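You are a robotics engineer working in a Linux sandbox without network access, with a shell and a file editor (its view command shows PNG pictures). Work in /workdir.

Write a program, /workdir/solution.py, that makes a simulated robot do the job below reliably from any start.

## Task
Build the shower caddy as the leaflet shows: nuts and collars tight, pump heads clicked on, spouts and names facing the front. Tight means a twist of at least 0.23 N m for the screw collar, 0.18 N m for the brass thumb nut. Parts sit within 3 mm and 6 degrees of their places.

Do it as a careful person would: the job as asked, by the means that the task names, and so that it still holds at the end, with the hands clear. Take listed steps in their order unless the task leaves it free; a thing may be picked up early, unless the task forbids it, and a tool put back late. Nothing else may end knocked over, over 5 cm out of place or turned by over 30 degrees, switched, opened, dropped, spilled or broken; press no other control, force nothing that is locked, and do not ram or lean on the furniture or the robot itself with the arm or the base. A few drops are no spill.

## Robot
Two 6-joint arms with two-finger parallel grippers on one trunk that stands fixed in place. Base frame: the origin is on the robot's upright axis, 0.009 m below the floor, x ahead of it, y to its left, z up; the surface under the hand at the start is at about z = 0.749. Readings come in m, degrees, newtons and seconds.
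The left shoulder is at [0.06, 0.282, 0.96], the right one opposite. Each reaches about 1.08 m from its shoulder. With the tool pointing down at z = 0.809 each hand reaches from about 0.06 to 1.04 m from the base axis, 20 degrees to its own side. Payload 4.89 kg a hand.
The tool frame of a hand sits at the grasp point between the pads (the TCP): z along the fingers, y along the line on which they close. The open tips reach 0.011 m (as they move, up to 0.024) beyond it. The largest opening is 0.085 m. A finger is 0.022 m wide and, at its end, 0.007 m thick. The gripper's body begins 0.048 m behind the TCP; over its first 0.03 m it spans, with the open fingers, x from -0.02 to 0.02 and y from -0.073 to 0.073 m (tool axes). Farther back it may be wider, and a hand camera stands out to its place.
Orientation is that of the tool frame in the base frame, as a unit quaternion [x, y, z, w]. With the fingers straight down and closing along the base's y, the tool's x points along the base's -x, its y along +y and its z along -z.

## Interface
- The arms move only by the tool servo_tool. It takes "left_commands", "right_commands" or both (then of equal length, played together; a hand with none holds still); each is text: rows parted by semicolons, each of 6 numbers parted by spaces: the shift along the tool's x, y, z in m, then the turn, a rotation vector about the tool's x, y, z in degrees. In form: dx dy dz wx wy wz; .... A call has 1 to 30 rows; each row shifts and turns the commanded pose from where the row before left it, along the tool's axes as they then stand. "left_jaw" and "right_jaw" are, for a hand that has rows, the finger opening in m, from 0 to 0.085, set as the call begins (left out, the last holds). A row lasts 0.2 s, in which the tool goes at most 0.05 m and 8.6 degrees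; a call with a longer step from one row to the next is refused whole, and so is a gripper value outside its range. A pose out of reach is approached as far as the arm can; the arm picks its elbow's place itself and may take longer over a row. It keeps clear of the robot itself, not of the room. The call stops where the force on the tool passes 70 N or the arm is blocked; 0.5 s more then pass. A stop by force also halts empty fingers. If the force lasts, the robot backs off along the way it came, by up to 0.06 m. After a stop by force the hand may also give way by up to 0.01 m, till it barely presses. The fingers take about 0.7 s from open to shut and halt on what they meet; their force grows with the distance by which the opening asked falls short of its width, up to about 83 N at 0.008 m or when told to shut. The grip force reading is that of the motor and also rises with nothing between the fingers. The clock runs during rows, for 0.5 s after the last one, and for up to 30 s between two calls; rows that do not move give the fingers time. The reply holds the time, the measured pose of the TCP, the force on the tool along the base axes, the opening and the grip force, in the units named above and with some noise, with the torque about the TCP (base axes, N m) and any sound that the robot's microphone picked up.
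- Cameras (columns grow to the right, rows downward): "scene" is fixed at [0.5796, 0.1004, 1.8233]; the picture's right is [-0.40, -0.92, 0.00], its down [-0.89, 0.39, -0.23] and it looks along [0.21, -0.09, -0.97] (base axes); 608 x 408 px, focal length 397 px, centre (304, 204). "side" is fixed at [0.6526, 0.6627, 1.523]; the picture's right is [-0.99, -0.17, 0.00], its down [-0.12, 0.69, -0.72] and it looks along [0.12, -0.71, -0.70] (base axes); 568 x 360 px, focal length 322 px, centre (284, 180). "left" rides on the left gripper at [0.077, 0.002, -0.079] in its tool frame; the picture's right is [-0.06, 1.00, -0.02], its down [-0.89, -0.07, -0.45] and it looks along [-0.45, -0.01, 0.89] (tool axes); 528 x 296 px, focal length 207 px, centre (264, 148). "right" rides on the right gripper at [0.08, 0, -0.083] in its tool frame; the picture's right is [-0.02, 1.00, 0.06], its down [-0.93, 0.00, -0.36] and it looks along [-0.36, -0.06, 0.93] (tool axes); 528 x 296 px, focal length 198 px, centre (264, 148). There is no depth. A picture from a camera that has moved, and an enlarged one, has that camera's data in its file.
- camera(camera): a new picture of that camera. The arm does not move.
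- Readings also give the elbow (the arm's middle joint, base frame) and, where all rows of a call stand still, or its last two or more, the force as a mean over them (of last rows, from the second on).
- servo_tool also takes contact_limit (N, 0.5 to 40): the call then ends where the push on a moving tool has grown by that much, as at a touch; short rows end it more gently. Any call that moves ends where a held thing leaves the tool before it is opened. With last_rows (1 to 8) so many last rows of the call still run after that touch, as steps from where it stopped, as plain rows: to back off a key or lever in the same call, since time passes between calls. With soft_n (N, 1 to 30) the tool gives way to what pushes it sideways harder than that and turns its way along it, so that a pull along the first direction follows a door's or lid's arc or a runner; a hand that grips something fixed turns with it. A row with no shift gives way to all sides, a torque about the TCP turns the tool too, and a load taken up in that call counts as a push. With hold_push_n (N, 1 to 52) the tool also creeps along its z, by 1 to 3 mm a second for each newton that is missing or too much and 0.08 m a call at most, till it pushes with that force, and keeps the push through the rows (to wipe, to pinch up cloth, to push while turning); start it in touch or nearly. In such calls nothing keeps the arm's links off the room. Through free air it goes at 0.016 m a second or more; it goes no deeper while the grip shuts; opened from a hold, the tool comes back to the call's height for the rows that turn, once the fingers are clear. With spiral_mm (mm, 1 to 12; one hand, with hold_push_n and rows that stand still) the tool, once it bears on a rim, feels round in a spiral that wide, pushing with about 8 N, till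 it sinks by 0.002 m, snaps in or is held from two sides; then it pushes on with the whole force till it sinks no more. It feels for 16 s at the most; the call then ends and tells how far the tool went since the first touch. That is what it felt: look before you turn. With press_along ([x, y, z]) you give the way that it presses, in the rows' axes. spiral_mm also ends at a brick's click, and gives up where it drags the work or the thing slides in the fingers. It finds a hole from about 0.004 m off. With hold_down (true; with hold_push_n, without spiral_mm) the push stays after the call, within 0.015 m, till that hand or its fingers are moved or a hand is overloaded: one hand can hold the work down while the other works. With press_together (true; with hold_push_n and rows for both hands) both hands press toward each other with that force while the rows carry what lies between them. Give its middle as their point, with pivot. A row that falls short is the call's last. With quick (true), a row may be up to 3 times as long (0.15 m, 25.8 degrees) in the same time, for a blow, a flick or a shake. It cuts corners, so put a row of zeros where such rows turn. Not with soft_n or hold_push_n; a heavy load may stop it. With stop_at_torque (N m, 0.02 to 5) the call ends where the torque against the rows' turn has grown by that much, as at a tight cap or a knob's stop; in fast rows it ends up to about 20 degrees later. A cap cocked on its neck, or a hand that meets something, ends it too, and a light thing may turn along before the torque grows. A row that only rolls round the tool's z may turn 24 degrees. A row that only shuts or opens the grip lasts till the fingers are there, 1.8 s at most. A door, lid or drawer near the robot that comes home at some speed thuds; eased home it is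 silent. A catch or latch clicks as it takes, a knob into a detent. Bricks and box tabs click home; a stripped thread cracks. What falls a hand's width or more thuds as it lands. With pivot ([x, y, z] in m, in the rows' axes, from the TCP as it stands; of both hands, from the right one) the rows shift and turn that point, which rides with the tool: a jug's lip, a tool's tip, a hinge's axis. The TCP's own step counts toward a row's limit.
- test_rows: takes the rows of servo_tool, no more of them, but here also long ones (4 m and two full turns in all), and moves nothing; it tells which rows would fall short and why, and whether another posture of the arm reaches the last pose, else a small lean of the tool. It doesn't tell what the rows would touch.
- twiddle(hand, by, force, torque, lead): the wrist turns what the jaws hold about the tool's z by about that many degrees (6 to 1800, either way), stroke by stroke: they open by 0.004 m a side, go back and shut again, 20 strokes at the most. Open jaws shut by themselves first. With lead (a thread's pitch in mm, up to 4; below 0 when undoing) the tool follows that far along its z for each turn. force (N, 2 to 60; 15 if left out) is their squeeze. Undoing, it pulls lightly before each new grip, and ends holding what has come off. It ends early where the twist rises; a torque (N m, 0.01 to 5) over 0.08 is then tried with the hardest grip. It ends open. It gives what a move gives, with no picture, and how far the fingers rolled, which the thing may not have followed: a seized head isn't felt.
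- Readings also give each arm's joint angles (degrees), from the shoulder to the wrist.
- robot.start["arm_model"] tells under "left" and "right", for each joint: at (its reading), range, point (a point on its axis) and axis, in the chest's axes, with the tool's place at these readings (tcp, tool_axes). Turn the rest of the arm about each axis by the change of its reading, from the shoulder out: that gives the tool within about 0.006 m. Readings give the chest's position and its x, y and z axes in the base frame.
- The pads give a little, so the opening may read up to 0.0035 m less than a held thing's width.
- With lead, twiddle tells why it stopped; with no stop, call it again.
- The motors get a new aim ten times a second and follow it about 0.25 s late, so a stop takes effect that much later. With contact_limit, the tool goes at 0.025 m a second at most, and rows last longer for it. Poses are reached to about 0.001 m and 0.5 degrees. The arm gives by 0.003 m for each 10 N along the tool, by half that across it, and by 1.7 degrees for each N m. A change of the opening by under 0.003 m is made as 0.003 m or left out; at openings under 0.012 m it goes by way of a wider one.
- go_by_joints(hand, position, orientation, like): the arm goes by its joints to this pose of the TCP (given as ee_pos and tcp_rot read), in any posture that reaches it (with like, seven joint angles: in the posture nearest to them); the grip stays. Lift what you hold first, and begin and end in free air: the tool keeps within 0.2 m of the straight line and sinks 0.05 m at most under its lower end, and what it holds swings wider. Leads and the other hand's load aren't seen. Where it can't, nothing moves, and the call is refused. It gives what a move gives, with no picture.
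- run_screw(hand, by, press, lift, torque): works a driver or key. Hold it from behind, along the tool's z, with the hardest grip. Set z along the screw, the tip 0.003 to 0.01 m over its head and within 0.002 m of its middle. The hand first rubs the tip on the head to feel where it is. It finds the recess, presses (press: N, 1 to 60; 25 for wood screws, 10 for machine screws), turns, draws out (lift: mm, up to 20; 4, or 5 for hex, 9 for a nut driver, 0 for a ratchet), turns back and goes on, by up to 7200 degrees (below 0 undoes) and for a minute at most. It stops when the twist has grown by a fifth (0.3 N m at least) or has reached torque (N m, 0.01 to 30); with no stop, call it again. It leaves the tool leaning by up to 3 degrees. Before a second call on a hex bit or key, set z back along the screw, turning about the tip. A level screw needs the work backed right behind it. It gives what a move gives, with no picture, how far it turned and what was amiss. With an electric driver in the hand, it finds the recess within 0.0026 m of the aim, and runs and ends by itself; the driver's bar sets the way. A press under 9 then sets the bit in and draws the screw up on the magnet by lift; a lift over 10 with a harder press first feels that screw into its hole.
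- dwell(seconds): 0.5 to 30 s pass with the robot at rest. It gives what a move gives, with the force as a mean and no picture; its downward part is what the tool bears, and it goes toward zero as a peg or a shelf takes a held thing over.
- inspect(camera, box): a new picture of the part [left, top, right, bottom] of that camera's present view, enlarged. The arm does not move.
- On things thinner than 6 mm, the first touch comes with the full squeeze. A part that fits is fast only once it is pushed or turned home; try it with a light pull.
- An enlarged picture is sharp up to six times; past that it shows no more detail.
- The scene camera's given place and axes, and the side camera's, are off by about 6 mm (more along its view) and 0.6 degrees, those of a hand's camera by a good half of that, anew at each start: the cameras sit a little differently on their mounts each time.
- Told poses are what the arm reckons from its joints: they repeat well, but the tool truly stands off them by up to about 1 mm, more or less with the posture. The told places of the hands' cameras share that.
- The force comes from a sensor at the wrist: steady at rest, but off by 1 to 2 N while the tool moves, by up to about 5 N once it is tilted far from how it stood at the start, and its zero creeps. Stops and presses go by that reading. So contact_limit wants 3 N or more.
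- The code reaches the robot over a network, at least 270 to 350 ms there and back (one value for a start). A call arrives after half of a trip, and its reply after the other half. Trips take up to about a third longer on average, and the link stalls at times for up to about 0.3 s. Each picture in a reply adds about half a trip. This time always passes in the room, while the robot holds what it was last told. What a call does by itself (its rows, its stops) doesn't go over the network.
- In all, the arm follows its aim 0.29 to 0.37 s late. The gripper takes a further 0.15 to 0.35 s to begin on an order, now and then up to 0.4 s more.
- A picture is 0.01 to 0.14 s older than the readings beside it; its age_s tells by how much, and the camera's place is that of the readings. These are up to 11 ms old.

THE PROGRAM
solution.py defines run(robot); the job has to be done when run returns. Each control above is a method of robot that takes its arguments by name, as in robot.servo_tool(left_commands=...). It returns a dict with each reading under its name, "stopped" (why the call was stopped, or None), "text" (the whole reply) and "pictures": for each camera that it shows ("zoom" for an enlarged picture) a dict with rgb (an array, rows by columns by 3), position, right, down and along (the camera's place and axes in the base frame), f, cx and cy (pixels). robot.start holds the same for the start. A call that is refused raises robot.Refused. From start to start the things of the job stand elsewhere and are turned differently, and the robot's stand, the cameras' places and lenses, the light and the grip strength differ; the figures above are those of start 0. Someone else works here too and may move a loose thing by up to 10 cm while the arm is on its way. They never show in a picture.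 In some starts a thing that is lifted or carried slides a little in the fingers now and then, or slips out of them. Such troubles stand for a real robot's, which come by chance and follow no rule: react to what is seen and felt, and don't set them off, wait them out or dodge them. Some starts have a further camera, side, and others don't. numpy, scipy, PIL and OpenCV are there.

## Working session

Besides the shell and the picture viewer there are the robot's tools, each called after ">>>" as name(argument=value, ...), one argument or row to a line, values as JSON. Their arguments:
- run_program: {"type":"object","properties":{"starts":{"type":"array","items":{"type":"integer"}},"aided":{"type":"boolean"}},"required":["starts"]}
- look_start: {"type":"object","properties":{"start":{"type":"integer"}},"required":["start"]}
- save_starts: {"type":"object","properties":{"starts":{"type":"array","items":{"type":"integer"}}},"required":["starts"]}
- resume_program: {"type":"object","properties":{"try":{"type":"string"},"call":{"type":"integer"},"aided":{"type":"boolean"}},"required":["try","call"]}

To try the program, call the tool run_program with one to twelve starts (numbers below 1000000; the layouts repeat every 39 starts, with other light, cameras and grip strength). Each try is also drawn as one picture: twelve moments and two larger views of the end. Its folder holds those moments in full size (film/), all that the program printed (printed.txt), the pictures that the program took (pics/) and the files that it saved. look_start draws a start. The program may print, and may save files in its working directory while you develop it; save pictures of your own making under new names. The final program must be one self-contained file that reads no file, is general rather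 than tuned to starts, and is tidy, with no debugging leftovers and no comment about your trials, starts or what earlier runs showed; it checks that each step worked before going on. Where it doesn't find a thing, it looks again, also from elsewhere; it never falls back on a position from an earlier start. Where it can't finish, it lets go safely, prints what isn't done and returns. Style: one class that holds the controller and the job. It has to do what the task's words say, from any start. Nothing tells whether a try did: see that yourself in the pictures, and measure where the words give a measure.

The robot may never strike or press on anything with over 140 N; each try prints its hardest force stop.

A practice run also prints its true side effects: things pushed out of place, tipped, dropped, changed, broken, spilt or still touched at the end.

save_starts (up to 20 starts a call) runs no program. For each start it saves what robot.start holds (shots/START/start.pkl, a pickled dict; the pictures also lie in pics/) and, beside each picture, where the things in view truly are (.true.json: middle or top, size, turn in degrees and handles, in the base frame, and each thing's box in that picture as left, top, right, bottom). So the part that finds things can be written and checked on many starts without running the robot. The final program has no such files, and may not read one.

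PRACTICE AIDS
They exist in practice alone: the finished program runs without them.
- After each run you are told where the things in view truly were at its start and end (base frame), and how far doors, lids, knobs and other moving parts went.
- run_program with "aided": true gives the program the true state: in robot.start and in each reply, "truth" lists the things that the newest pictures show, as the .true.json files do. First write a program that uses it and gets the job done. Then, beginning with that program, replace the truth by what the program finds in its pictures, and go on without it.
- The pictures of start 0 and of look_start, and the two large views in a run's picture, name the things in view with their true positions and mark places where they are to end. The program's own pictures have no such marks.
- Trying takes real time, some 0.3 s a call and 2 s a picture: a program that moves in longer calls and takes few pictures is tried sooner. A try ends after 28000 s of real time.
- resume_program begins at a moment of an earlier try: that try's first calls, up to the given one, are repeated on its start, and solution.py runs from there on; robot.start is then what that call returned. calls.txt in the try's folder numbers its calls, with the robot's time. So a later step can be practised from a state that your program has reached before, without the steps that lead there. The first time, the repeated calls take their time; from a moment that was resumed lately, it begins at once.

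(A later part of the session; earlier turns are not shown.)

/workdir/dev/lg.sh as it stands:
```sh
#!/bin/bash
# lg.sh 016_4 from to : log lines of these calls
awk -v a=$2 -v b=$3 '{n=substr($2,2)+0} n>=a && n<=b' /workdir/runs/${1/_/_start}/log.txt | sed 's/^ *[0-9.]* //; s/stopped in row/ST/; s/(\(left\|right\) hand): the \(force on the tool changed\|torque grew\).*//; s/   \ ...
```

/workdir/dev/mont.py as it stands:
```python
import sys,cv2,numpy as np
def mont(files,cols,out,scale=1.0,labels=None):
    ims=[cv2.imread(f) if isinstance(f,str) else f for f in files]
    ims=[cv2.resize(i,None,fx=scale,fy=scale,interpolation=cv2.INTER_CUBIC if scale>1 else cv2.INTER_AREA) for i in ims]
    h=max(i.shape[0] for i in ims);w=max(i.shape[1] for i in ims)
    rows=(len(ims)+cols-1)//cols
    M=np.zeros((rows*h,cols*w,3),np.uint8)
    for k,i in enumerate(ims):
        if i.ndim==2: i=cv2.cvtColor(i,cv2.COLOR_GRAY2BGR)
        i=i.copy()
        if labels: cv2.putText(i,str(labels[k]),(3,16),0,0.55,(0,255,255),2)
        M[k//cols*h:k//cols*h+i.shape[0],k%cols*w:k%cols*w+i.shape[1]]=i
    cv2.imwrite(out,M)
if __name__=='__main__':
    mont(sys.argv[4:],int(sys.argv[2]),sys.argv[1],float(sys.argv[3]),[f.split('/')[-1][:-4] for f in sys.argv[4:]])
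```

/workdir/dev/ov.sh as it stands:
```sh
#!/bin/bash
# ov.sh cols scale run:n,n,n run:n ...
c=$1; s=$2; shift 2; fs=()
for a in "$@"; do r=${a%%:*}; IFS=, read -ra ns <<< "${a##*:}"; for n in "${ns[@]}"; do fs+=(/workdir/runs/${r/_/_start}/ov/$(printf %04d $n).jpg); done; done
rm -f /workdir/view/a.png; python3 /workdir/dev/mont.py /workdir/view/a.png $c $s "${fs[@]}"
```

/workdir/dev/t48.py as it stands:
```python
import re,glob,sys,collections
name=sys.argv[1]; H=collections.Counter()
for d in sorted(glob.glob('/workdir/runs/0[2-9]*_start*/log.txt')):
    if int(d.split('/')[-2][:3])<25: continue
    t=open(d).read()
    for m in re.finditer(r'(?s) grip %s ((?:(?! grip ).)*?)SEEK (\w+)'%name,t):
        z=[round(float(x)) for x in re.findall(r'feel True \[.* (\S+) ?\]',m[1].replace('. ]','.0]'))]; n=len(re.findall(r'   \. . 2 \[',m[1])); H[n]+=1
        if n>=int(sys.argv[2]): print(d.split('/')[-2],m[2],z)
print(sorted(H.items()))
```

```bash
cd /workdir/dev; ./lg.sh 047_201 120 215 170 | head -120
```

```text
#120 l 28 [420.1 599.8 1098.7] F [0.2 -0.1 0.1] T 0.03 0.01 0.01 gap 30.7 0 e109 s-46
#121 r 23 right=0.0554 [690. -25.3 915.8] F [0.9 -1.4 -0.6] T 0.17 0.14 -0.07 gap 55.2 0 e50 s-53
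#123 r 4 [750.6 -28.8 916. ] F [0.5 -1.4 -0.4] T 0.15 0.09 -0.05 gap 55.2 0 e33 s-55
#124 fit plate light 0.92 [750.7 -32.8 754.8] h86.5 t0.0 moved [0.6 -0.6 -0.6] [-0. -0. -0.] [124, 122]
#125 r 6 [749.8 -29.8 801.1] F [1.2 -2. 0.1] T 0.29 0.17 -0.09 gap 55.2 0 e42 s-56
#126 r 6 conta=6 [750.7 -29.2 780.4] F [0.5 -1.6 -0.1] T 0.23 0.08 -0.03 gap 55.2 0 e43 s-56
#126 feel False [-0.2 0.3 -0.1]
#127 fit plate light 0.87 [750.3 -32.7 754.8] h86.5 t0.0 moved [-0.4 0.1 -0. ] [0. -0. -0.] [127]
#128 r 1 right=0.0338 [751.1 -28.8 781. ] F [0.2 -2.3 3. ] T 0.3 0.05 -0.09 gap 41.3 91 e42 s-56
#129 r 29 [845. -63.6 907.5] F [-1. 0.9 -2.2] T -0.09 -0.13 -0.05 gap 41.3 90 e55 s98
#131 r 4 [904.2 -63.6 907.9] F [-1.1 0.8 -1.8] T -0.1 -0.13 -0.05 gap 41.3 90 e34 s98
#132 grip plate 0.81 foot [0.1 -0.1 0.2] [0. -0.1 -0.1]
#132 fit base light 0.64 [877.8 -60.2 742.8] h-89.8 t0.1 moved [0.9 -0.9 -1.1] [0. 0. 0.3] [132, 130]
#133 r 1 [905.6 -64.8 899.6] F [-1.1 1.1 -1.7] T -0.15 -0.13 -0.04 gap 41.3 90 e35 s98
#134 r 14 conta=4 [905.9 -64.4 885.7] F [-0.7 0.5 1.1] T -0.07 -0.12 0.0 gap 41.3 90 e35 s98 ST 10 
#134 feel True [0.3 -0. 13. ]
#135 r 7 conta=8 [905.9 -64.5 885.7] F [-0.9 1.2 1.2] T -0.23 -0.11 -0.05 gap 41.3 90 e35 s98 ST 5 
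#135 feel True [0. -0.1 13. ]
#136 r 2 [905.1 -63.8 887.5] F [-0.8 0.6 -1.7] T -0.06 -0.1 -0.02 gap 41.3 91 e36 s98
#137 r 8 conta=4 [905.1 -63.5 885.3] F [-1.2 0.7 0.8] T -0.11 -0.15 -0.05 gap 41.3 91 e36 s98 ST 4 
#137 feel True [-0.2 0.7 12.6]
#138 r 7 conta=8 [905. -63.6 885.3] F [-0.9 0.9 0.6] T -0.05 -0.15 -0.05 gap 41.3 90 e36 s98 ST 5 
#138 feel True [-0.1 -0.1 12.6]
#139 r 2 [904.9 -64.9 887.1] F [-0.9 0.9 -1.4] T -0.14 -0.09 -0.02 gap 41.3 90 e36 s98
#140 r 8 conta=4 [905. -65. 885.7] F [-1.2 0.7 0.8] T -0.07 -0.14 -0.07 gap 41.3 90 e36 s98 ST 4 
#140 feel True [-0.1 -0.4 13. ]
#141 r 7 conta=8 [904.9 -65. 885.7] F [-1.1 1.2 1.5] T -0.12 -0.12 -0.06 gap 41.3 90 e36 s98 ST 5 
#141 feel True [-0.1 0. 13. ]
#142 r 2 [906.2 -63.7 887.9] F [-1.5 0.1 -2.2] T -0.01 -0.11 0.03 gap 41.3 90 e34 s98
#143 r 8 conta=4 [906.1 -63.6 885.5] F [-1.7 0.4 0.2] T -0.04 -0.14 -0.05 gap 41.3 91 e35 s98 ST 4 
#143 feel True [0.3 0.3 12.8]
#144 r 7 conta=8 [906. -63.6 885.5] F [-1. 0.8 0.9] T -0.06 -0.15 -0.05 gap 41.3 90 e36 s98 ST 5 
#144 feel True [-0.1 0. 12.8]
#145 r 2 [905.8 -64.4 887.5] F [-1.6 0.2 -1.5] T -0.06 -0.21 -0.09 gap 41.3 90 e35 s98
#146 r 8 conta=4 [905.4 -64.3 885.8] F [-0.9 0.8 0.7] T -0.03 -0.11 -0.04 gap 41.3 90 e35 s98 ST 4 
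#146 feel True [0.1 -0.1 13.1]
#147 r 7 conta=8 [905.4 -64.3 885.8] F [-1.3 0.9 1.1] T -0.09 -0.15 -0.06 gap 41.3 90 e35 s98 ST 5 
#147 feel True [0. 0. 13.1]
#148 r 2 [905.5 -64.3 887.1] F [-0.8 1. -1.5] T -0.13 -0.11 -0.03 gap 41.3 90 e35 s98
#149 r 8 conta=4 [905.7 -64.2 885.6] F [-1.1 1. 0.5] T -0.08 -0.13 -0.04 gap 41.3 90 e35 s98 ST 4 
#149 feel True [-0.1 -0. 12.9]
#150 r 7 conta=8 [905.6 -64.2 885.6] F [-1.2 1.2 0.8] T -0.09 -0.1 -0.04 gap 41.3 90 e36 s98 ST 5 
#150 feel True [-0.1 0. 12.9]
#151 r 2 [905.8 -64.9 886.8] F [-2.2 0.7 -2. ] T -0.13 -0.08 0.12 gap 41.3 90 e36 s98
#152 r 8 conta=4 [905.7 -64.9 885.7] F [-1.5 1.2 0.3] T -0.08 -0.11 -0.02 gap 41.3 90 e36 s98 ST 4 
#152 feel True [0.1 0.4 13. ]
#153 r 7 conta=8 [905.7 -64.9 885.7] F [-1. 0.7 1.4] T -0.05 -0.11 0.0 gap 41.3 90 e36 s98 ST 5 
#153 feel True [0. 0. 13.]
#154 r 2 [906.2 -64.2 887.1] F [-2.5 1. -2. ] T -0.11 -0.07 0.15 gap 41.3 90 e35 s98
#155 r 8 conta=4 [905.8 -64.4 885.8] F [-2. 0.7 0.8] T -0.06 -0.1 0.13 gap 41.3 90 e36 s98 ST 4 
#155 feel True [-0.6 -0. 13.1]
#156 r 7 conta=8 [905.7 -64.4 885.8] F [-2. 0.9 0.6] T -0.03 -0.09 0.14 gap 41.3 90 e36 s98 ST 5 
#156 feel True [-0.1 0. 13.1]
#157 r 2 [907.1 -64.7 887.5] F [-2.1 0.7 -1.1] T -0.13 -0.04 0.14 gap 41.3 90 e34 s97
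#158 r 8 conta=4 [906.7 -64.7 885.8] F [-1.4 0.6 0.1] T 0.06 -0.1 0.06 gap 41.3 90 e35 s97 ST 4 
#158 feel True [0.3 -0.3 13.1]
#159 r 7 conta=8 [906.6 -64.7 885.8] F [-1.4 0.9 1. ] T -0.03 -0.11 -0.01 gap 41.3 90 e35 s97 ST 5 
#159 feel True [-0.1 0. 13.1]
#160 r 2 [905.2 -64.6 887.1] F [-1. 0.8 -2.2] T -0.06 -0.14 -0.04 gap 41.3 90 e36 s98
#161 r 8 conta=4 [905. -63.9 885.4] F [-1.4 1. 0.1] T -0.08 -0.09 -0.07 gap 41.3 90 e36 s98 ST 4 
#161 feel True [0.3 0.3 12.7]
#162 r 7 conta=8 [904.9 -64.1 885.1] F [-2.1 0.3 0.2] T -0.08 -0.07 -0.12 gap 41.3 90 e36 s98 ST 5 
#162 feel True [-0.1 -0.2 12.4]
#163 r 2 [905. -64. 887.2] F [-0.8 0.4 -2.2] T -0.05 -0.19 -0.16 gap 41.3 90 e35 s97
#163 SEEK False [-0.5 0.3 13.5] [-0.2 -0.1 0.3]
#164 r 7 [845.7 -64.9 906.9] F [-0.8 0.4 -1.5] T -0.05 -0.09 -0.03 gap 41.3 90 e55 s98
#166 r 4 [902.5 -65.5 907.6] F [-8.9 -1.1 0.1] T -0.07 0.06 0.86 gap 41.3 90 e33 s96
#167 grip plate 0.73 foot [-0.2 -0.1 -0. ] [0.4 -0.5 -0.7]
#167 fit base light 0.60 [873.9 -59.6 743.1] h-91.9 t0.1 moved [-4. 0.7 0.3] [0. -0. -2.1] [167, 165]
#168 r 1 [903.7 -64.4 900.9] F [-0.8 0.3 -1.7] T 0.0 -0.1 -0.02 gap 41.3 90 e40 s103
#169 r 14 conta=4 [903.6 -64.9 897. ] F [-1. 1.2 1.5] T -0.19 -0.08 -0.01 gap 41.3 90 e40 s102 ST 5 
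#169 feel True [2.2 -0.1 24. ]
#170 r 12 conta=8 [903.6 -65.1 897. ] F [-1.2 0.7 1. ] T 0.06 -0.13 -0.07 gap 41.3 90 e40 s102 ST 5 
#170 feel True [0. -0.2 24. ]
#171 r 2 [901.4 -63.7 898.4] F [-1.1 0.3 -1.8] T -0.02 -0.14 -0.04 gap 41.3 90 e39 s101
#172 r 13 conta=4 [901.2 -64.5 896.5] F [-0.5 0.5 -1.7] T -0.05 -0.08 0.0 gap 41.3 90 e39 s101 ST 4 
#172 feel True [-0.2 0.3 23.5]
#173 r 12 conta=8 [901.6 -64.1 888.8] F [-0.3 0.7 1.3] T -0.24 -0.18 -0.01 gap 41.3 90 e40 s101 ST 8 
#173 feel True [0.4 0.4 15.8]
#174 r 8 conta=8 [901.5 -64.4 888.5] F [-0.6 1.4 2.6] T -0.34 -0.16 0.04 gap 41.3 90 e40 s101 ST 5 
#174 feel True [-0.1 -0.3 15.5]
#175 r 2 [901. -64.5 889.7] F [-1. 1.2 0.2] T -0.23 -0.18 0.03 gap 41.3 90 e40 s101
#176 r 9 conta=4 [900.9 -64.7 889.1] F [-0.7 1.2 0. ] T -0.19 -0.13 0.06 gap 41.3 90 e40 s101 ST 4 
#176 feel True [-0.5 0.1 16.1]
#177 r 9 conta=8 [901. -64.7 888.7] F [-0.7 0.8 1.2] T -0.06 -0.24 -0.03 gap 41.3 90 e41 s101 ST 5 
#177 feel True [0.1 0. 15.7]
#178 r 2 [901.4 -64.6 889.5] F [-3.4 1.8 -1.9] T -0.07 -0.05 0.26 gap 41.3 90 e39 s101
#179 r 9 conta=4 [901.2 -64.7 889.4] F [-2.9 1.5 0.2] T -0.36 -0.1 0.25 gap 41.3 90 e40 s101 ST 4 
#179 feel True [-0.4 0.3 16.4]
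#180 r 9 conta=8 [901. -64.8 888.7] F [-1.6 1.7 1.5] T -0.12 -0.1 0.26 gap 41.3 90 e40 s101 ST 5 
#180 feel True [-0.2 -0.1 15.7]
#181 r 2 [901.1 -64.6 889.4] F [-3.2 1.9 -1.5] T 0.07 -0.01 0.3 gap 41.3 91 e40 s101
#182 r 9 conta=4 [901.4 -64.6 889.3] F [-2.1 4.1 -0.5] T -0.19 -0.14 0.18 gap 41.3 90 e40 s101 ST 3 
#182 feel True [-0.2 0.4 16.3]
#183 r 9 conta=8 [901.6 -65.1 886.9] F [-1.9 1.2 -2. ] T -0.14 -0.19 -0.05 gap 41.3 90 e40 s101 ST 5 
#183 feel True [0.2 -0.5 13.9]
#184 r 7 conta=8 [901.1 -65.1 885.5] F [-2.4 1.2 0.7] T -0.11 -0.09 0.17 gap 41.3 90 e40 s101 ST 5 
#184 feel True [-0.5 0. 12.5]
#185 r 2 [901.6 -65. 886.8] F [-4.2 0.9 -2.6] T -0.13 0.04 0.45 gap 41.3 90 e39 s101
#186 r 7 conta=4 [902.1 -64.9 885.5] F [-4.5 0.8 -0.3] T 0.02 -0.06 0.3 gap 41.3 90 e39 s101 ST 4 
#186 feel True [0.2 -0.1 12.5]
#187 r 7 conta=8 [902.3 -64.9 885.4] F [-4.2 1. -0.3] T -0.17 0.0 0.3 gap 41.3 90 e40 s100 ST 5 
#187 feel True [0.2 0. 12.4]
#188 r 2 [901.6 -64.7 886.1] F [-5.1 0.8 -3.6] T -0.18 0.0 0.5 gap 41.3 90 e40 s101
#189 r 7 conta=4 [901.7 -64.6 885.5] F [-3.9 -0.5 -0.2] T -0.13 -0.07 0.29 gap 41.3 91 e40 s101 ST 4 
#189 feel True [-0.2 0. 12.5]
#190 r 7 conta=8 [901.2 -64.5 885.5] F [-1.7 1.2 0.3] T -0.08 -0.07 0.18 gap 41.3 90 e40 s101 ST 5 
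#190 feel True [-0.5 0.1 12.5]
#191 r 2 [900.9 -64.7 885.8] F [-5.7 0.8 -2.5] T -0.04 0.06 0.63 gap 41.3 90 e40 s101
#192 r 7 conta=4 [901.9 -64.9 885.5] F [-4.3 1. -0.6] T -0.09 -0.04 0.28 gap 41.3 90 e40 s101 ST 4 
#192 feel True [0.1 -0.1 12.5]
#193 r 7 conta=8 [902.1 -64.9 885.5] F [-4.7 1.3 0.2] T -0.11 -0.06 0.28 gap 41.3 90 e40 s101 ST 5 
#193 feel True [0.2 0. 12.5]
#194 r 2 [901. -64.7 885.7] F [-6. 0.8 -2. ] T -0.06 0.08 0.64 gap 41.3 90 e40 s101
#195 r 7 conta=4 [901.4 -64.8 885.5] F [-5.2 0.9 0.4] T -0.11 -0.04 0.49 gap 41.3 90 e40 s101 ST 3 
#195 feel True [-0.4 0. 12.5]
#196 r 7 conta=8 [901. -64.8 885.5] F [-4.8 1.1 0.9] T -0.14 -0.07 0.23 gap 41.3 90 e41 s101 ST 4 
#196 feel True [-0.4 0. 12.5]
#197 r 2 [901.3 -64.6 886.1] F [-7.9 0.5 -1. ] T 0.0 0.14 0.88 gap 41.3 90 e40 s101
#198 r 7 conta=4 [901.8 -64.7 885.5] F [-5.6 0.1 1.1] T 0.18 0.05 0.54 gap 41.3 90 e40 s101 ST 3 
```

```bash
cd /workdir/dev; cat mk.sh; ls ../runs/047_start201/ov | grep pkl | head -40 | tr '\n' ' '; python3 t48.py plate 2 | tail -40
```

```text
#!/bin/bash
# dev build: solution.py = src + harness (+ optional extra line)
cd /workdir; cat src/*.py dev/harness.py > solution.py; echo "$1" >> solution.py; python3 -m py_compile solution.py
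0034.pkl 0035.pkl 0044.pkl 0047.pkl 0049.pkl 0052.pkl 0055.pkl 0057.pkl 0062.pkl 0064.pkl 0067.pkl 0069.pkl 0074.pkl 0076.pkl 0081.pkl 0083.pkl 0085.pkl 0087.pkl 0092.pkl 0094.pkl 0100.pkl 0102.pkl 0104.pkl 0106.pkl 0111.pkl 0117.pkl 0119.pkl 0122.pkl 0124.pkl 0127.pkl 0130.pkl 0132.pkl 0165.pkl 0167.pkl 0202.pkl 0204.pkl 0225.pkl 0227.pkl 0230.pkl 0232.pkl 034_start101 False [27, 15, 15, 15, 15, 15, 15, 16, 16, 15, 15, 16, 15, 15, 15, 15, 15, 15, 15, 15, 15]
047_start201 False [13, 13, 13, 13, 13, 13, 13, 13, 13, 13, 13, 13, 13, 13, 13, 13, 13, 13, 13, 12]
047_start201 False [24, 24, 24, 16, 16, 16, 16, 16, 16, 16, 14, 12, 12, 12, 12, 12, 12, 12, 12, 12, 12, 12]
047_start201 True [23, 15, 15, 12, 12, 12, 12, 12, 12, 12, 12]
[(0, 64), (1, 1), (5, 1), (10, 3)]
```

```bash
cd /workdir/dev; sed -n 1,140p ../src/e_look.py; sed -n 130,137p ../runs/047_start201/calls.txt | cut -c1-150
```

```text
# ---------------------------------------------------------------- the job

class CaddyBuilder:
    """Finds the kit, brings the base within reach and puts the parts on in the leaflet's order."""

    APPROACH, RELEASE = 14, 8
    TRIES = 6
    COLOURS = ("green", "orange", "pink")
    MOVABLE = ("tray", "bottle", "nut", "collar", "head")
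    LONG = ("tray", "plate")
    PARK = ((420, 600, 1100), 0, 0)
    LOOKOUTS = (((660, 170, 1080), 0, -8), ((780, 480, 1050), -50, -5), ((520, 520, 1100), -15, 0))

    def __init__(self, robot):
        self.robot = robot
        self.reading, self.tools = None, {}
        self.note(robot.start)
        self.lens = {camera: robot.start["pictures"][camera] for camera in ("scene", *HANDS)}
        self.mount = {hand: inverse(self.tool(hand)) @ camera_pose(self.lens[hand]) for hand in HANDS}
        self.fix = {camera: np.eye(4) for camera in self.lens}
        self.cast, self.wood = {}, None
        self.scale = 1.0
        self.table = 740.0
        self.floor = np.full(MAP_SIZE, self.table, np.float32)
        self.things = []
        self.base = None
        self.held = None
        self.lost = []
        self.strength = 7.0
        self.grasps = {}
        self.steps = leaflet(self.COLOURS)

    # ------------------------------------------------------------ readings and pictures

    def note(self, reply):
        self.reading = reply
        for hand in HANDS:
            turn = np.degrees(Rotation.from_quat(reply[f"{hand}_tcp_rot"]).as_rotvec())
            self.tools[hand] = frame(1000 * np.array(reply[f"{hand}_ee_pos"]), turn)

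    def tool(self, hand):
        return self.tools[hand]

    def gap(self, hand):
        return 1000 * self.reading[f"{hand}_finger_gap"]

    def force(self, hand):
        return np.array(self.reading[f"{hand}_contact_force"])

    def twist(self, hand):
        return self.reading[f"{hand}_wrist_torque"][2]

    def enlarge(self, camera, box):
        return self.robot.inspect(camera=camera, box=[int(edge) for edge in box])["pictures"]["zoom"]

    def develop(self, camera, picture):
        """Makes a view with the camera's true place, the fingers before it and the camera's colour cast taken out."""
        view = new_view(camera, picture)
        view.pose = view.told @ self.fix[camera]
        if camera in HANDS:
            view.tool = view.told @ inverse(self.mount[camera])
            view.blockers = [(finger_shape(self.gap(camera)), view.tool)]
        if camera not in self.cast:
            pixels = project(view, np.mgrid[680:1050:8, -450:450:8, :1].reshape(3, -1).T + self.table * Z)
            tones = sample(view.tone, pixels[within(view, pixels)])
            blue = np.median(tones[tones[:, 0] < np.percentile(tones[:, 0], 30) + 0.08], axis=0)
            grey = commonest(tones[tones[:, 2] > blue[2], :2], blue[:2] + (0.39, 0))
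            self.cast[camera] = Record(grey=np.float32((*grey, blue[2])), blue=blue[:2] - grey)
            if camera == "scene":
                self.wood = commonest(tones[:, :2] - grey, (0.54, 0.08))
        view.tone, view.blue, view.wood = view.tone - self.cast[camera].grey, self.cast[camera].blue, self.wood
        table = length(view.tone[::3, ::3, :2] - view.blue) < 0.06
        if table.mean() > 0.03:
            view.tone[..., 2] -= np.median(view.tone[::3, ::3, 2][table])
        return view

    def overview(self, camera):
        """All that a camera sees, twice enlarged."""
        high, wide = np.array(self.lens[camera]["rgb"].shape[:2]) // 2
        tiles = [[self.enlarge(camera, (x, y, x + wide, y + high)) for x in (0, wide)] for y in (0, high)]
        whole = np.vstack([np.hstack([tile["rgb"] for tile in row]) for row in tiles])
        return camera, dict(tiles[0][0], rgb=whole)

    def close_up(self, hand, points, margin):
        """A hand camera's picture, enlarged as far as it still shows the points with a margin."""
        lens = self.lens[hand]
        local = apply(inverse(self.tool(hand) @ self.mount[hand] @ self.fix[hand]), points)
        depth = np.maximum(local[:, 2:], 40)
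        size = np.array(lens["rgb"].shape[1::-1])
        low = np.maximum((lens["f"] * (local[:, :2] - margin) / depth).min(0) + size / 2, 0)
        high = np.minimum((lens["f"] * (local[:, :2] + margin) / depth).max(0) + size / 2, size)
        half = np.floor(size / 2 * np.clip(((high - low) / size).max(), 1 / 6, 1))
        middle = np.clip(np.round((low + high) / 2), half, size - half)
        view = self.develop(hand, self.enlarge(hand, (*(middle - half), *(middle + half))))
        self.tools[hand] = view.tool
        return view

    def survey(self):
        """Overviews by both hands from the lookouts, after one by the scene camera with the arms clear."""
        pictures = []
        for lookout in self.LOOKOUTS:
            self.station_both(*lookout)
            pictures += [self.overview(hand) for hand in HANDS]
        self.station_both(*self.PARK)
        return [self.develop(*picture) for picture in [self.overview("scene"), *pictures]]

    # ------------------------------------------------------------ finding things

    def new_thing(self, name, colour=None):
        shape = np.array(SHAPES[name], float) * np.r_[[self.scale] * 8, 1]
        corners = np.vstack(hulls(shape))
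        middle = (corners.min(0) + corners.max(0)) / 2 * (1, 1, 0.1 if name == "base" else 1)
        return Record(name=name, kind=KINDS[name], colour=colour or KINDS[name].colour, shape=shape,
                      hulls=hulls(shape), corners=corners, middle=middle, pose=None, seat=None, fast=False,
                      checked=False, astray=False, slack=self.APPROACH,
                      radius=length((corners - middle) * (1, 1, 0.3)).max())

    def resting(self, thing, astray=False):
        """The ways in which a thing may rest on the table, with its middle over the origin."""
        poses = [frame((self.table + level * self.scale) * Z) for level in thing.kind.stands[:1 + astray]]
        for turn in thing.kind.lies if astray else ():
            lowest = apply(frame(turn=turn), thing.corners)[:, 2].min()
            poses.append(frame((self.table - lowest) * Z, turn))
        return [moved(pose, -apply(pose, thing.middle) * (1, 1, 0)) for pose in poses]

    def others(self, *but):
        return [thing for thing in self.things if not any(thing is other for other in but)]

    def explained(self, view, colour):
        """The pixels of the fingers and of the known things that show in a colour."""
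        alike = ("brass", "orange") if colour == "brass" else (colour,)
        known = [outline for thing in self.things if thing.colour in alike
                 for outline in silhouette(view, thing, thing.pose)]
        known += [project(view, apply(place, hull)) for shape, place in view.blockers for hull in hulls(shape)]
        return fill(np.zeros(view.size[::-1], np.uint8), known, 1)

    def unexplained(self, view, colour):
        """A view without the edges, and the patches of a colour, that known things or the leaflet account for."""
130 266.8 s inspect
131 268.8 s servo_tool
132 269.1 s inspect
133 271.3 s servo_tool
134 274.1 s servo_tool
135 275.9 s servo_tool
136 277.3 s servo_tool
137 279.0 s servo_tool
```

```bash
cd /workdir/dev; ./mk.sh '
def run(robot):
    c = resumed(robot, "047_201", 132)
    from PIL import Image
    B = c.base.pose
    tool0 = c.tool("left")
    # left camera: look at the plate from the left front, low
    for k, (pos, yaw, lean) in enumerate((((700, 200, 930), -45, -55),)):
        goal = station("left", pos, yaw, lean)
        c.lead("left", straight(c.tool("left"), moved(goal, 120 * Z), 40, 8) + straight(moved(goal, 120 * Z), goal, 40, 8))
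        for j, x in enumerate((-126, -70, 0, 70)):
            v = c.close_up("left", apply(B, c.scale * np.array([(x, 28, 118)])), 22)
            Image.fromarray((255 * v.light ** .42).clip(0, 255).astype("u1")).save("look%d_%d.png" % (k, j))
    hand = "right"
    down = list(c.tool(hand)[:3, :3].T @ -Z)
    c.play({hand: [STILL] * 10}, hold_push_n=8, press_along=down)
    print(c.reading["text"][:300], c.tool(hand)[:3, 3])
    c.play({hand: [STILL] * 4}, hold_push_n=8, spiral_mm=2, press_along=down)
    print(c.reading["text"][:300], c.tool(hand)[:3, 3])
'
```

```text
(no output)
```

>>> resume_program(
  try="047_start201",
  call=135,
)

```text
start 201: the program ran to its end; ended at 291 s after 7 calls; force stops 0; side effects: caddy lock is still touched; picture: runs/048_start201/film.png
truly, at the start (base frame, m): caddy base middle [0.908, -0.037, 0.808], turned -90.0 degrees; green caddy bottle middle [0.808, 0.48, 0.804], turned -33.0 degrees; dip tube pump middle [0.881, -0.264, 0.822], turned -175.0 degrees; green name plate middle [0.79, -0.335, 0.763], turned -81.0 degrees; orange caddy bottle middle [0.808, 0.322, 0.804], turned -5.0 degrees; dip tube pump middle [0.918, -0.303, 0.822], turned -47.0 degrees; orange name plate middle [0.778, -0.254, 0.763], turned 98.0 degrees; pink caddy bottle middle [0.666, 0.429, 0.804], turned -3.0 degrees; dip tube pump middle [0.955, -0.343, 0.822], turned 0.0 degrees; pink name plate middle [0.802, -0.416, 0.763], turned -82.0 degrees; lock plate middle [0.75, -0.032, 0.758], turned 87.0 degrees; white drip tray middle [0.668, -0.003, 0.752], turned -73.0 degrees; screw collar middle [0.864, 0.208, 0.751], turned -164.0 degrees; pump head middle [0.633, 0.168, 0.753], turned -75.0 degrees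; screw collar middle [0.747, 0.195, 0.751], turned -88.0 degrees; pump head middle [0.715, 0.277, 0.753], turned -90.0 degrees
truly, at the end (base frame, m): caddy base middle [0.876, -0.06, 0.808], turned -90.0 degrees; green caddy bottle middle [0.904, 0.009, 0.811], turned -90.0 degrees; dip tube pump middle [0.881, -0.264, 0.822], turned -175.0 degrees; green name plate middle [0.79, -0.335, 0.763], turned -81.0 degrees; orange caddy bottle middle [0.905, -0.061, 0.811], turned 0.0 degrees; dip tube pump middle [0.918, -0.303, 0.822], turned -47.0 degrees; orange name plate middle [0.778, -0.254, 0.763], turned 98.0 degrees; pink caddy bottle middle [0.904, -0.129, 0.811], turned -1.0 degrees; dip tube pump middle [0.955, -0.343, 0.822], turned 0.0 degrees; pink name plate middle [0.802, -0.416, 0.763], turned -82.0 degrees; lock plate middle [0.904, -0.06, 0.851], turned -90.0 degrees; white drip tray middle [0.852, -0.061, 0.759], turned -90.0 degrees; screw collar middle [0.864, 0.208, 0.751], turned -164.0 degrees; pump head middle [0.633, 0.168, 0.753], turned -75.0 degrees; screw collar middle [0.747, 0.195, 0.751], turned -88.0 degrees; pump head middle [0.715, 0.277, 0.753], turned -90.0 degrees
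time_s: 284.9
left_ee_pos: [0.684, 0.2214, 1.0525]
left_tcp_rot: [0.324, 0.838, 0.17, -0.406]
left_contact_force: [-2.3, 1.2, 3.1]
left_mean force: [-2.39, 1.24, 2.93]
left_wrist_torque: [-0.29, -0.46, -0.13]
left_finger_gap: 0.0307
left_gripper_force: 0.1
left_joint angles: [14.2, 66.7, 0.0, 1.3, 1 [905.5 -64.1 885.7]
time_s: 291.2
left_ee_pos: [0.6842, 0.2213, 1.0523]
left_tcp_rot: [0.324, 0.838, 0.17, -0.406]
left_contact_force: [-2.4, 1.0, 2.9]
left_mean force: [-2.33, 1.13, 2.96]
left_wrist_torque: [-0.27, -0.44, -0.16]
left_finger_gap: 0.0307
left_gripper_force: 0.1
left_joint angles: [14.2, 66.8, 0.0, 1.2,  [903.8 -65.8 873.2]
```

```bash
cd /workdir/dev; cat ../runs/048_start201/log.txt | cut -c1-420; python3 -c "
from PIL import Image
import glob
fs=sorted(glob.glob('/workdir/runs/048_start201/look*.png'))
ims=[Image.open(f) for f in fs]
w,h=ims[0].size
o=Image.new('RGB',(2*w,2*h))
for i,m in enumerate(ims): o.paste(m,((i%2)*w,(i//2)*h))
o.save('/workdir/view/a.png')"
```

```text
 279.6 #1   . l 17 [ 684.4  221.2 1052.3] F [-2.1  1.2  2.8] T -0.27 -0.42 -0.11 gap 30.7 0 e2 s-18 left hand out of reach, approached as far as the arm can: row 13 (row 13: joint 3 at its end (1 is at the shoulder); short by 0.027 m and 4.0 degrees)
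 284.9 #6   . r 10 hold_=8 [905.5 -64.1 885.7] F [-1.5  0.8  7.3] T -0.16 -0.02 0.01 gap 41.3 90 e35 s98
 291.2 #7   . r 4 hold_=8 spira=2 [903.8 -65.8 873.2] F [-0.9  0.9  1.3] T -0.09 -0.12 -0.04 gap 41.3 90 e41 s97 the right tool went since the first touch: [-0.0017, -0.0014, -0.0125] stopped in row 4 (right hand): it sank and bears again, or is held from two sides; the commanded pose is now the measured one
```

View /workdir/view/a.png

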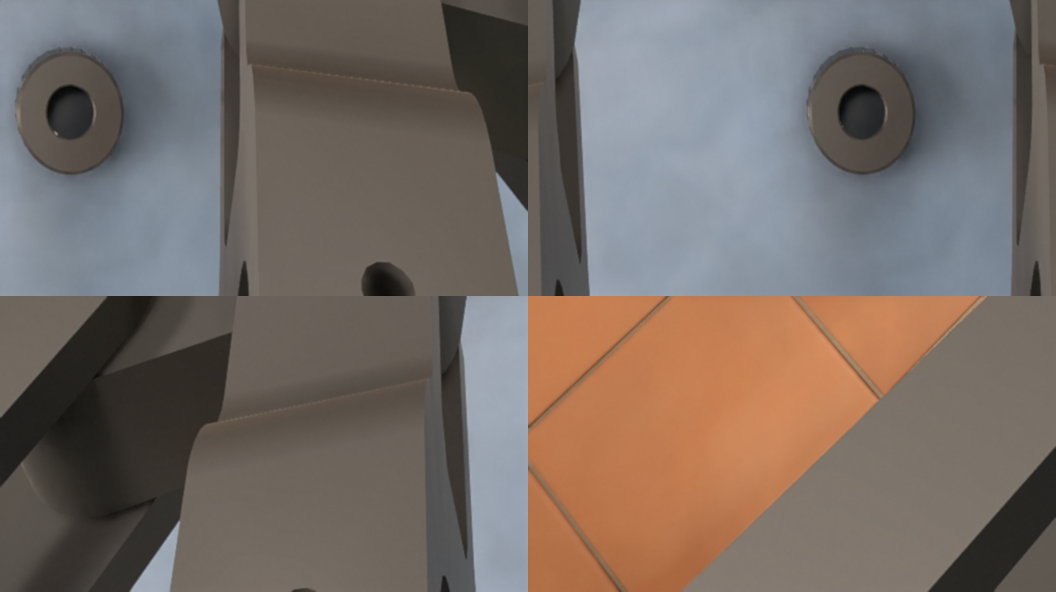

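```bash
cd /workdir/dev; cat t48.py; for n in tray bottle nut pump collar head name; do echo == $n; python3 t48.py $n 6 | tail -12 | cut -c1-150; done
```

```text
import re,glob,sys,collections
name=sys.argv[1]; H=collections.Counter()
for d in sorted(glob.glob('/workdir/runs/0[2-9]*_start*/log.txt')):
    if int(d.split('/')[-2][:3])<25: continue
    t=open(d).read()
    for m in re.finditer(r'(?s) grip %s ((?:(?! grip ).)*?)SEEK (\w+)'%name,t):
        z=[round(float(x)) for x in re.findall(r'feel True \[.* (\S+) ?\]',m[1].replace('. ]','.0]'))]; n=len(re.findall(r'   \. . 2 \[',m[1])); H[n]+=1
        if n>=int(sys.argv[2]): print(d.split('/')[-2],m[2],z)
print(sorted(H.items()))
== tray
028_start25 True [5, 5, 6, 6, 5, 5, 5, 5, 6, 6, 5, 5, 5, 5, 4]
034_start89 True [7, 4, 4, 4, 4, 4, 4, 4, 4, 4, 4, 4, 3]
038_start144 True [4, 4, 4, 4, 4, 4, 4, 4, 4, 4, 4]
[(0, 65), (1, 3), (2, 1), (3, 1), (5, 1), (6, 1), (7, 2)]
== bottle
036_start103 False [24, 24, 24, 24, 24, 24, 24, 24, 24, 23, 24, 24, 24, 24, 24, 24, 24, 24, 24, 24]
036_start103 False [24, 24, 24, 24, 24, 24, 24, 24, 24, 24, 24, 24, 24, 24, 24, 24, 23, 23, 24, 24]
036_start133 False [12, 12, 13, 13, 13, 13, 13, 13, 13, 13, 13, 13, 13, 13, 13, 13, 13, 13, 13, 13]
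036_start133 False [15, 14, 14, 14, 14, 14, 14, 14, 14, 14, 15, 15, 14, 14, 14, 15, 15, 14, 14, 14]
036_start133 False [14, 14, 14, 14, 14, 14, 14, 14, 15, 14, 14, 14, 14, 14, 15, 15, 15, 15, 14, 14]
036_start133 False [16, 16, 16, 16, 16, 16, 16, 15, 16, 16, 16, 16, 16, 16, 16, 16, 16, 16, 16, 15]
036_start133 False [16, 16, 17, 16, 16, 15, 16, 16, 15, 15, 16, 16, 16, 15, 16, 16, 15, 15, 16, 16]
036_start133 False [16, 16, 17, 17, 16, 16, 17, 17, 16, 15, 17, 17, 16, 16, 17, 17, 16, 16, 16, 16]
037_start133 False [17, 17, 18, 18, 18, 18, 17, 17, 18, 17, 18, 18, 18, 18, 18, 18, 18, 18, 18, 17]
037_start133 False [17, 17, 18, 18, 18, 18, 17, 17, 18, 18, 18, 17, 17, 17, 17, 17, 18, 17, 18, 18]
037_start133 False [17, 17, 17, 17, 18, 18, 18, 18, 17, 17, 18, 18, 18, 18, 17, 17, 18, 18, 18, 17]
[(0, 221), (1, 1), (2, 3), (5, 1), (7, 1), (10, 32), (11, 1)]
== nut
035_start129 False [13, 12, 13, 13, 12, 12, 13, 13, 13, 13, 12, 12, 13, 13, 12, 12, 13, 13, 12, 11]
035_start129 False [12, 12, 13, 13, 13, 13, 12, 11, 13, 13, 12, 11, 12, 12, 13, 13, 12, 12, 12, 11]
036_start104 False [8, 8, 8, 8, 8, 8, 8, 8, 8, 8, 8, 8, 8, 8, 8, 8, 8, 8, 8, 8]
036_start104 False [8, 8, 8, 8, 8, 8, 8, 8, 8, 8, 8, 8, 8, 8, 7, 6, 8, 8, 8, 8]
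036_start104 False [10, 10, 10, 10, 10, 10, 10, 10, 10, 10, 10, 10, 10, 10, 10, 10, 10, 10, 10, 10]
036_start104 False [15, 15, 15, 15, 15, 15, 15, 15, 15, 15, 15, 15, 15, 15, 15, 15, 15, 15, 15, 15]
036_start104 False [15, 15, 15, 15, 15, 15, 16, 16, 16, 16, 16, 16, 15, 15, 16, 16, 15, 15, 16, 16]
036_start104 True [13, 12, 14, 14, 13, 12, 14, 14, 13, 12, 14, 14, 13, 13, 14, 14, 13, 3]
038_start144 False [13, 13, 12, 11, 12, 12, 13, 13, 12, 12, 13, 13, 13, 13, 13, 13, 13, 13, 13, 13]
038_start144 True [13, 13, 12, 12, 12, 12, 12, 12, 13, 13, 12, 12, 12, 12, 12]
047_start200 False [12, 12, 13, 13, 13, 13, 13, 13, 12, 12, 13, 13, 13, 13, 13, 13, 13, 13, 13, 13]
[(0, 103), (1, 4), (2, 7), (3, 3), (4, 3), (5, 4), (6, 2), (7, 1), (8, 1), (9, 1), (10, 10)]
== pump
036_start133 True [22, 22, 22, 22, 22, 22, 22, 22, 22, 22, 23, 22]
[(0, 182), (6, 1)]
== collar
[(0, 176)]
== head
[(0, 162), (1, 2)]
== name
030_start32 False [8, 8, 8, 8, 8, 8, 9, 9, 8, 8, 9, 9, 9, 8, 8, 8, 9, 9, 9, 9]
030_start37 False [10, 10, 9, 9, 9, 9, 9, 9, 10, 9, 10, 9, 9, 9, 9, 9, 9, 9, 10, 9]
030_start37 False [9, 9, 10, 9, 10, 10, 9, 9, 10, 10, 9, 9, 8, 8, 10, 10, 9, 8, 10, 9]
030_start37 False [9, 9, 9, 10, 9, 9, 9, 9, 9, 9, 10, 10, 9, 9, 10, 10, 10, 10, 9, 9]
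030_start37 False [10, 10, 9, 9, 10, 9, 10, 10, 10, 10, 9, 9, 10, 10, 9, 9, 9, 9, 10, 10]
033_start37 False [10, 10, 9, 9, 10, 10, 9, 9, 10, 10, 10, 10, 10, 10, 10, 10, 9, 9, 10, 10]
033_start81 False [9, 9, 10, 10, 9, 8, 10, 10, 9, 9, 10, 10, 9, 9, 10, 10, 10, 10, 9, 9]
033_start81 False [10, 10, 11, 10, 10, 10, 10, 10, 10, 10, 11, 10, 10, 10, 11, 11, 11, 10, 10, 10]
033_start81 False [9, 8, 10, 10, 10, 10, 9, 9, 9, 9, 10, 10, 9, 9, 10, 10, 10, 10, 10, 10]
033_start81 False [9, 9, 10, 10, 10, 10, 9, 9, 10, 10, 10, 10, 9, 9, 10, 10, 10, 10, 10, 10]
047_start207 True [7, 6, 8, 7, 8, 8, 8, 8, 7, 7, 8, 8, 7, 7, 7]
[(0, 173), (1, 4), (2, 7), (3, 4), (4, 1), (5, 3), (6, 1), (7, 1), (10, 14)]
```

```bash
cd /workdir/dev; ./ov.sh 2 0.9 047_201:130,132,165,167,202,204
```

```text
(no output)
```

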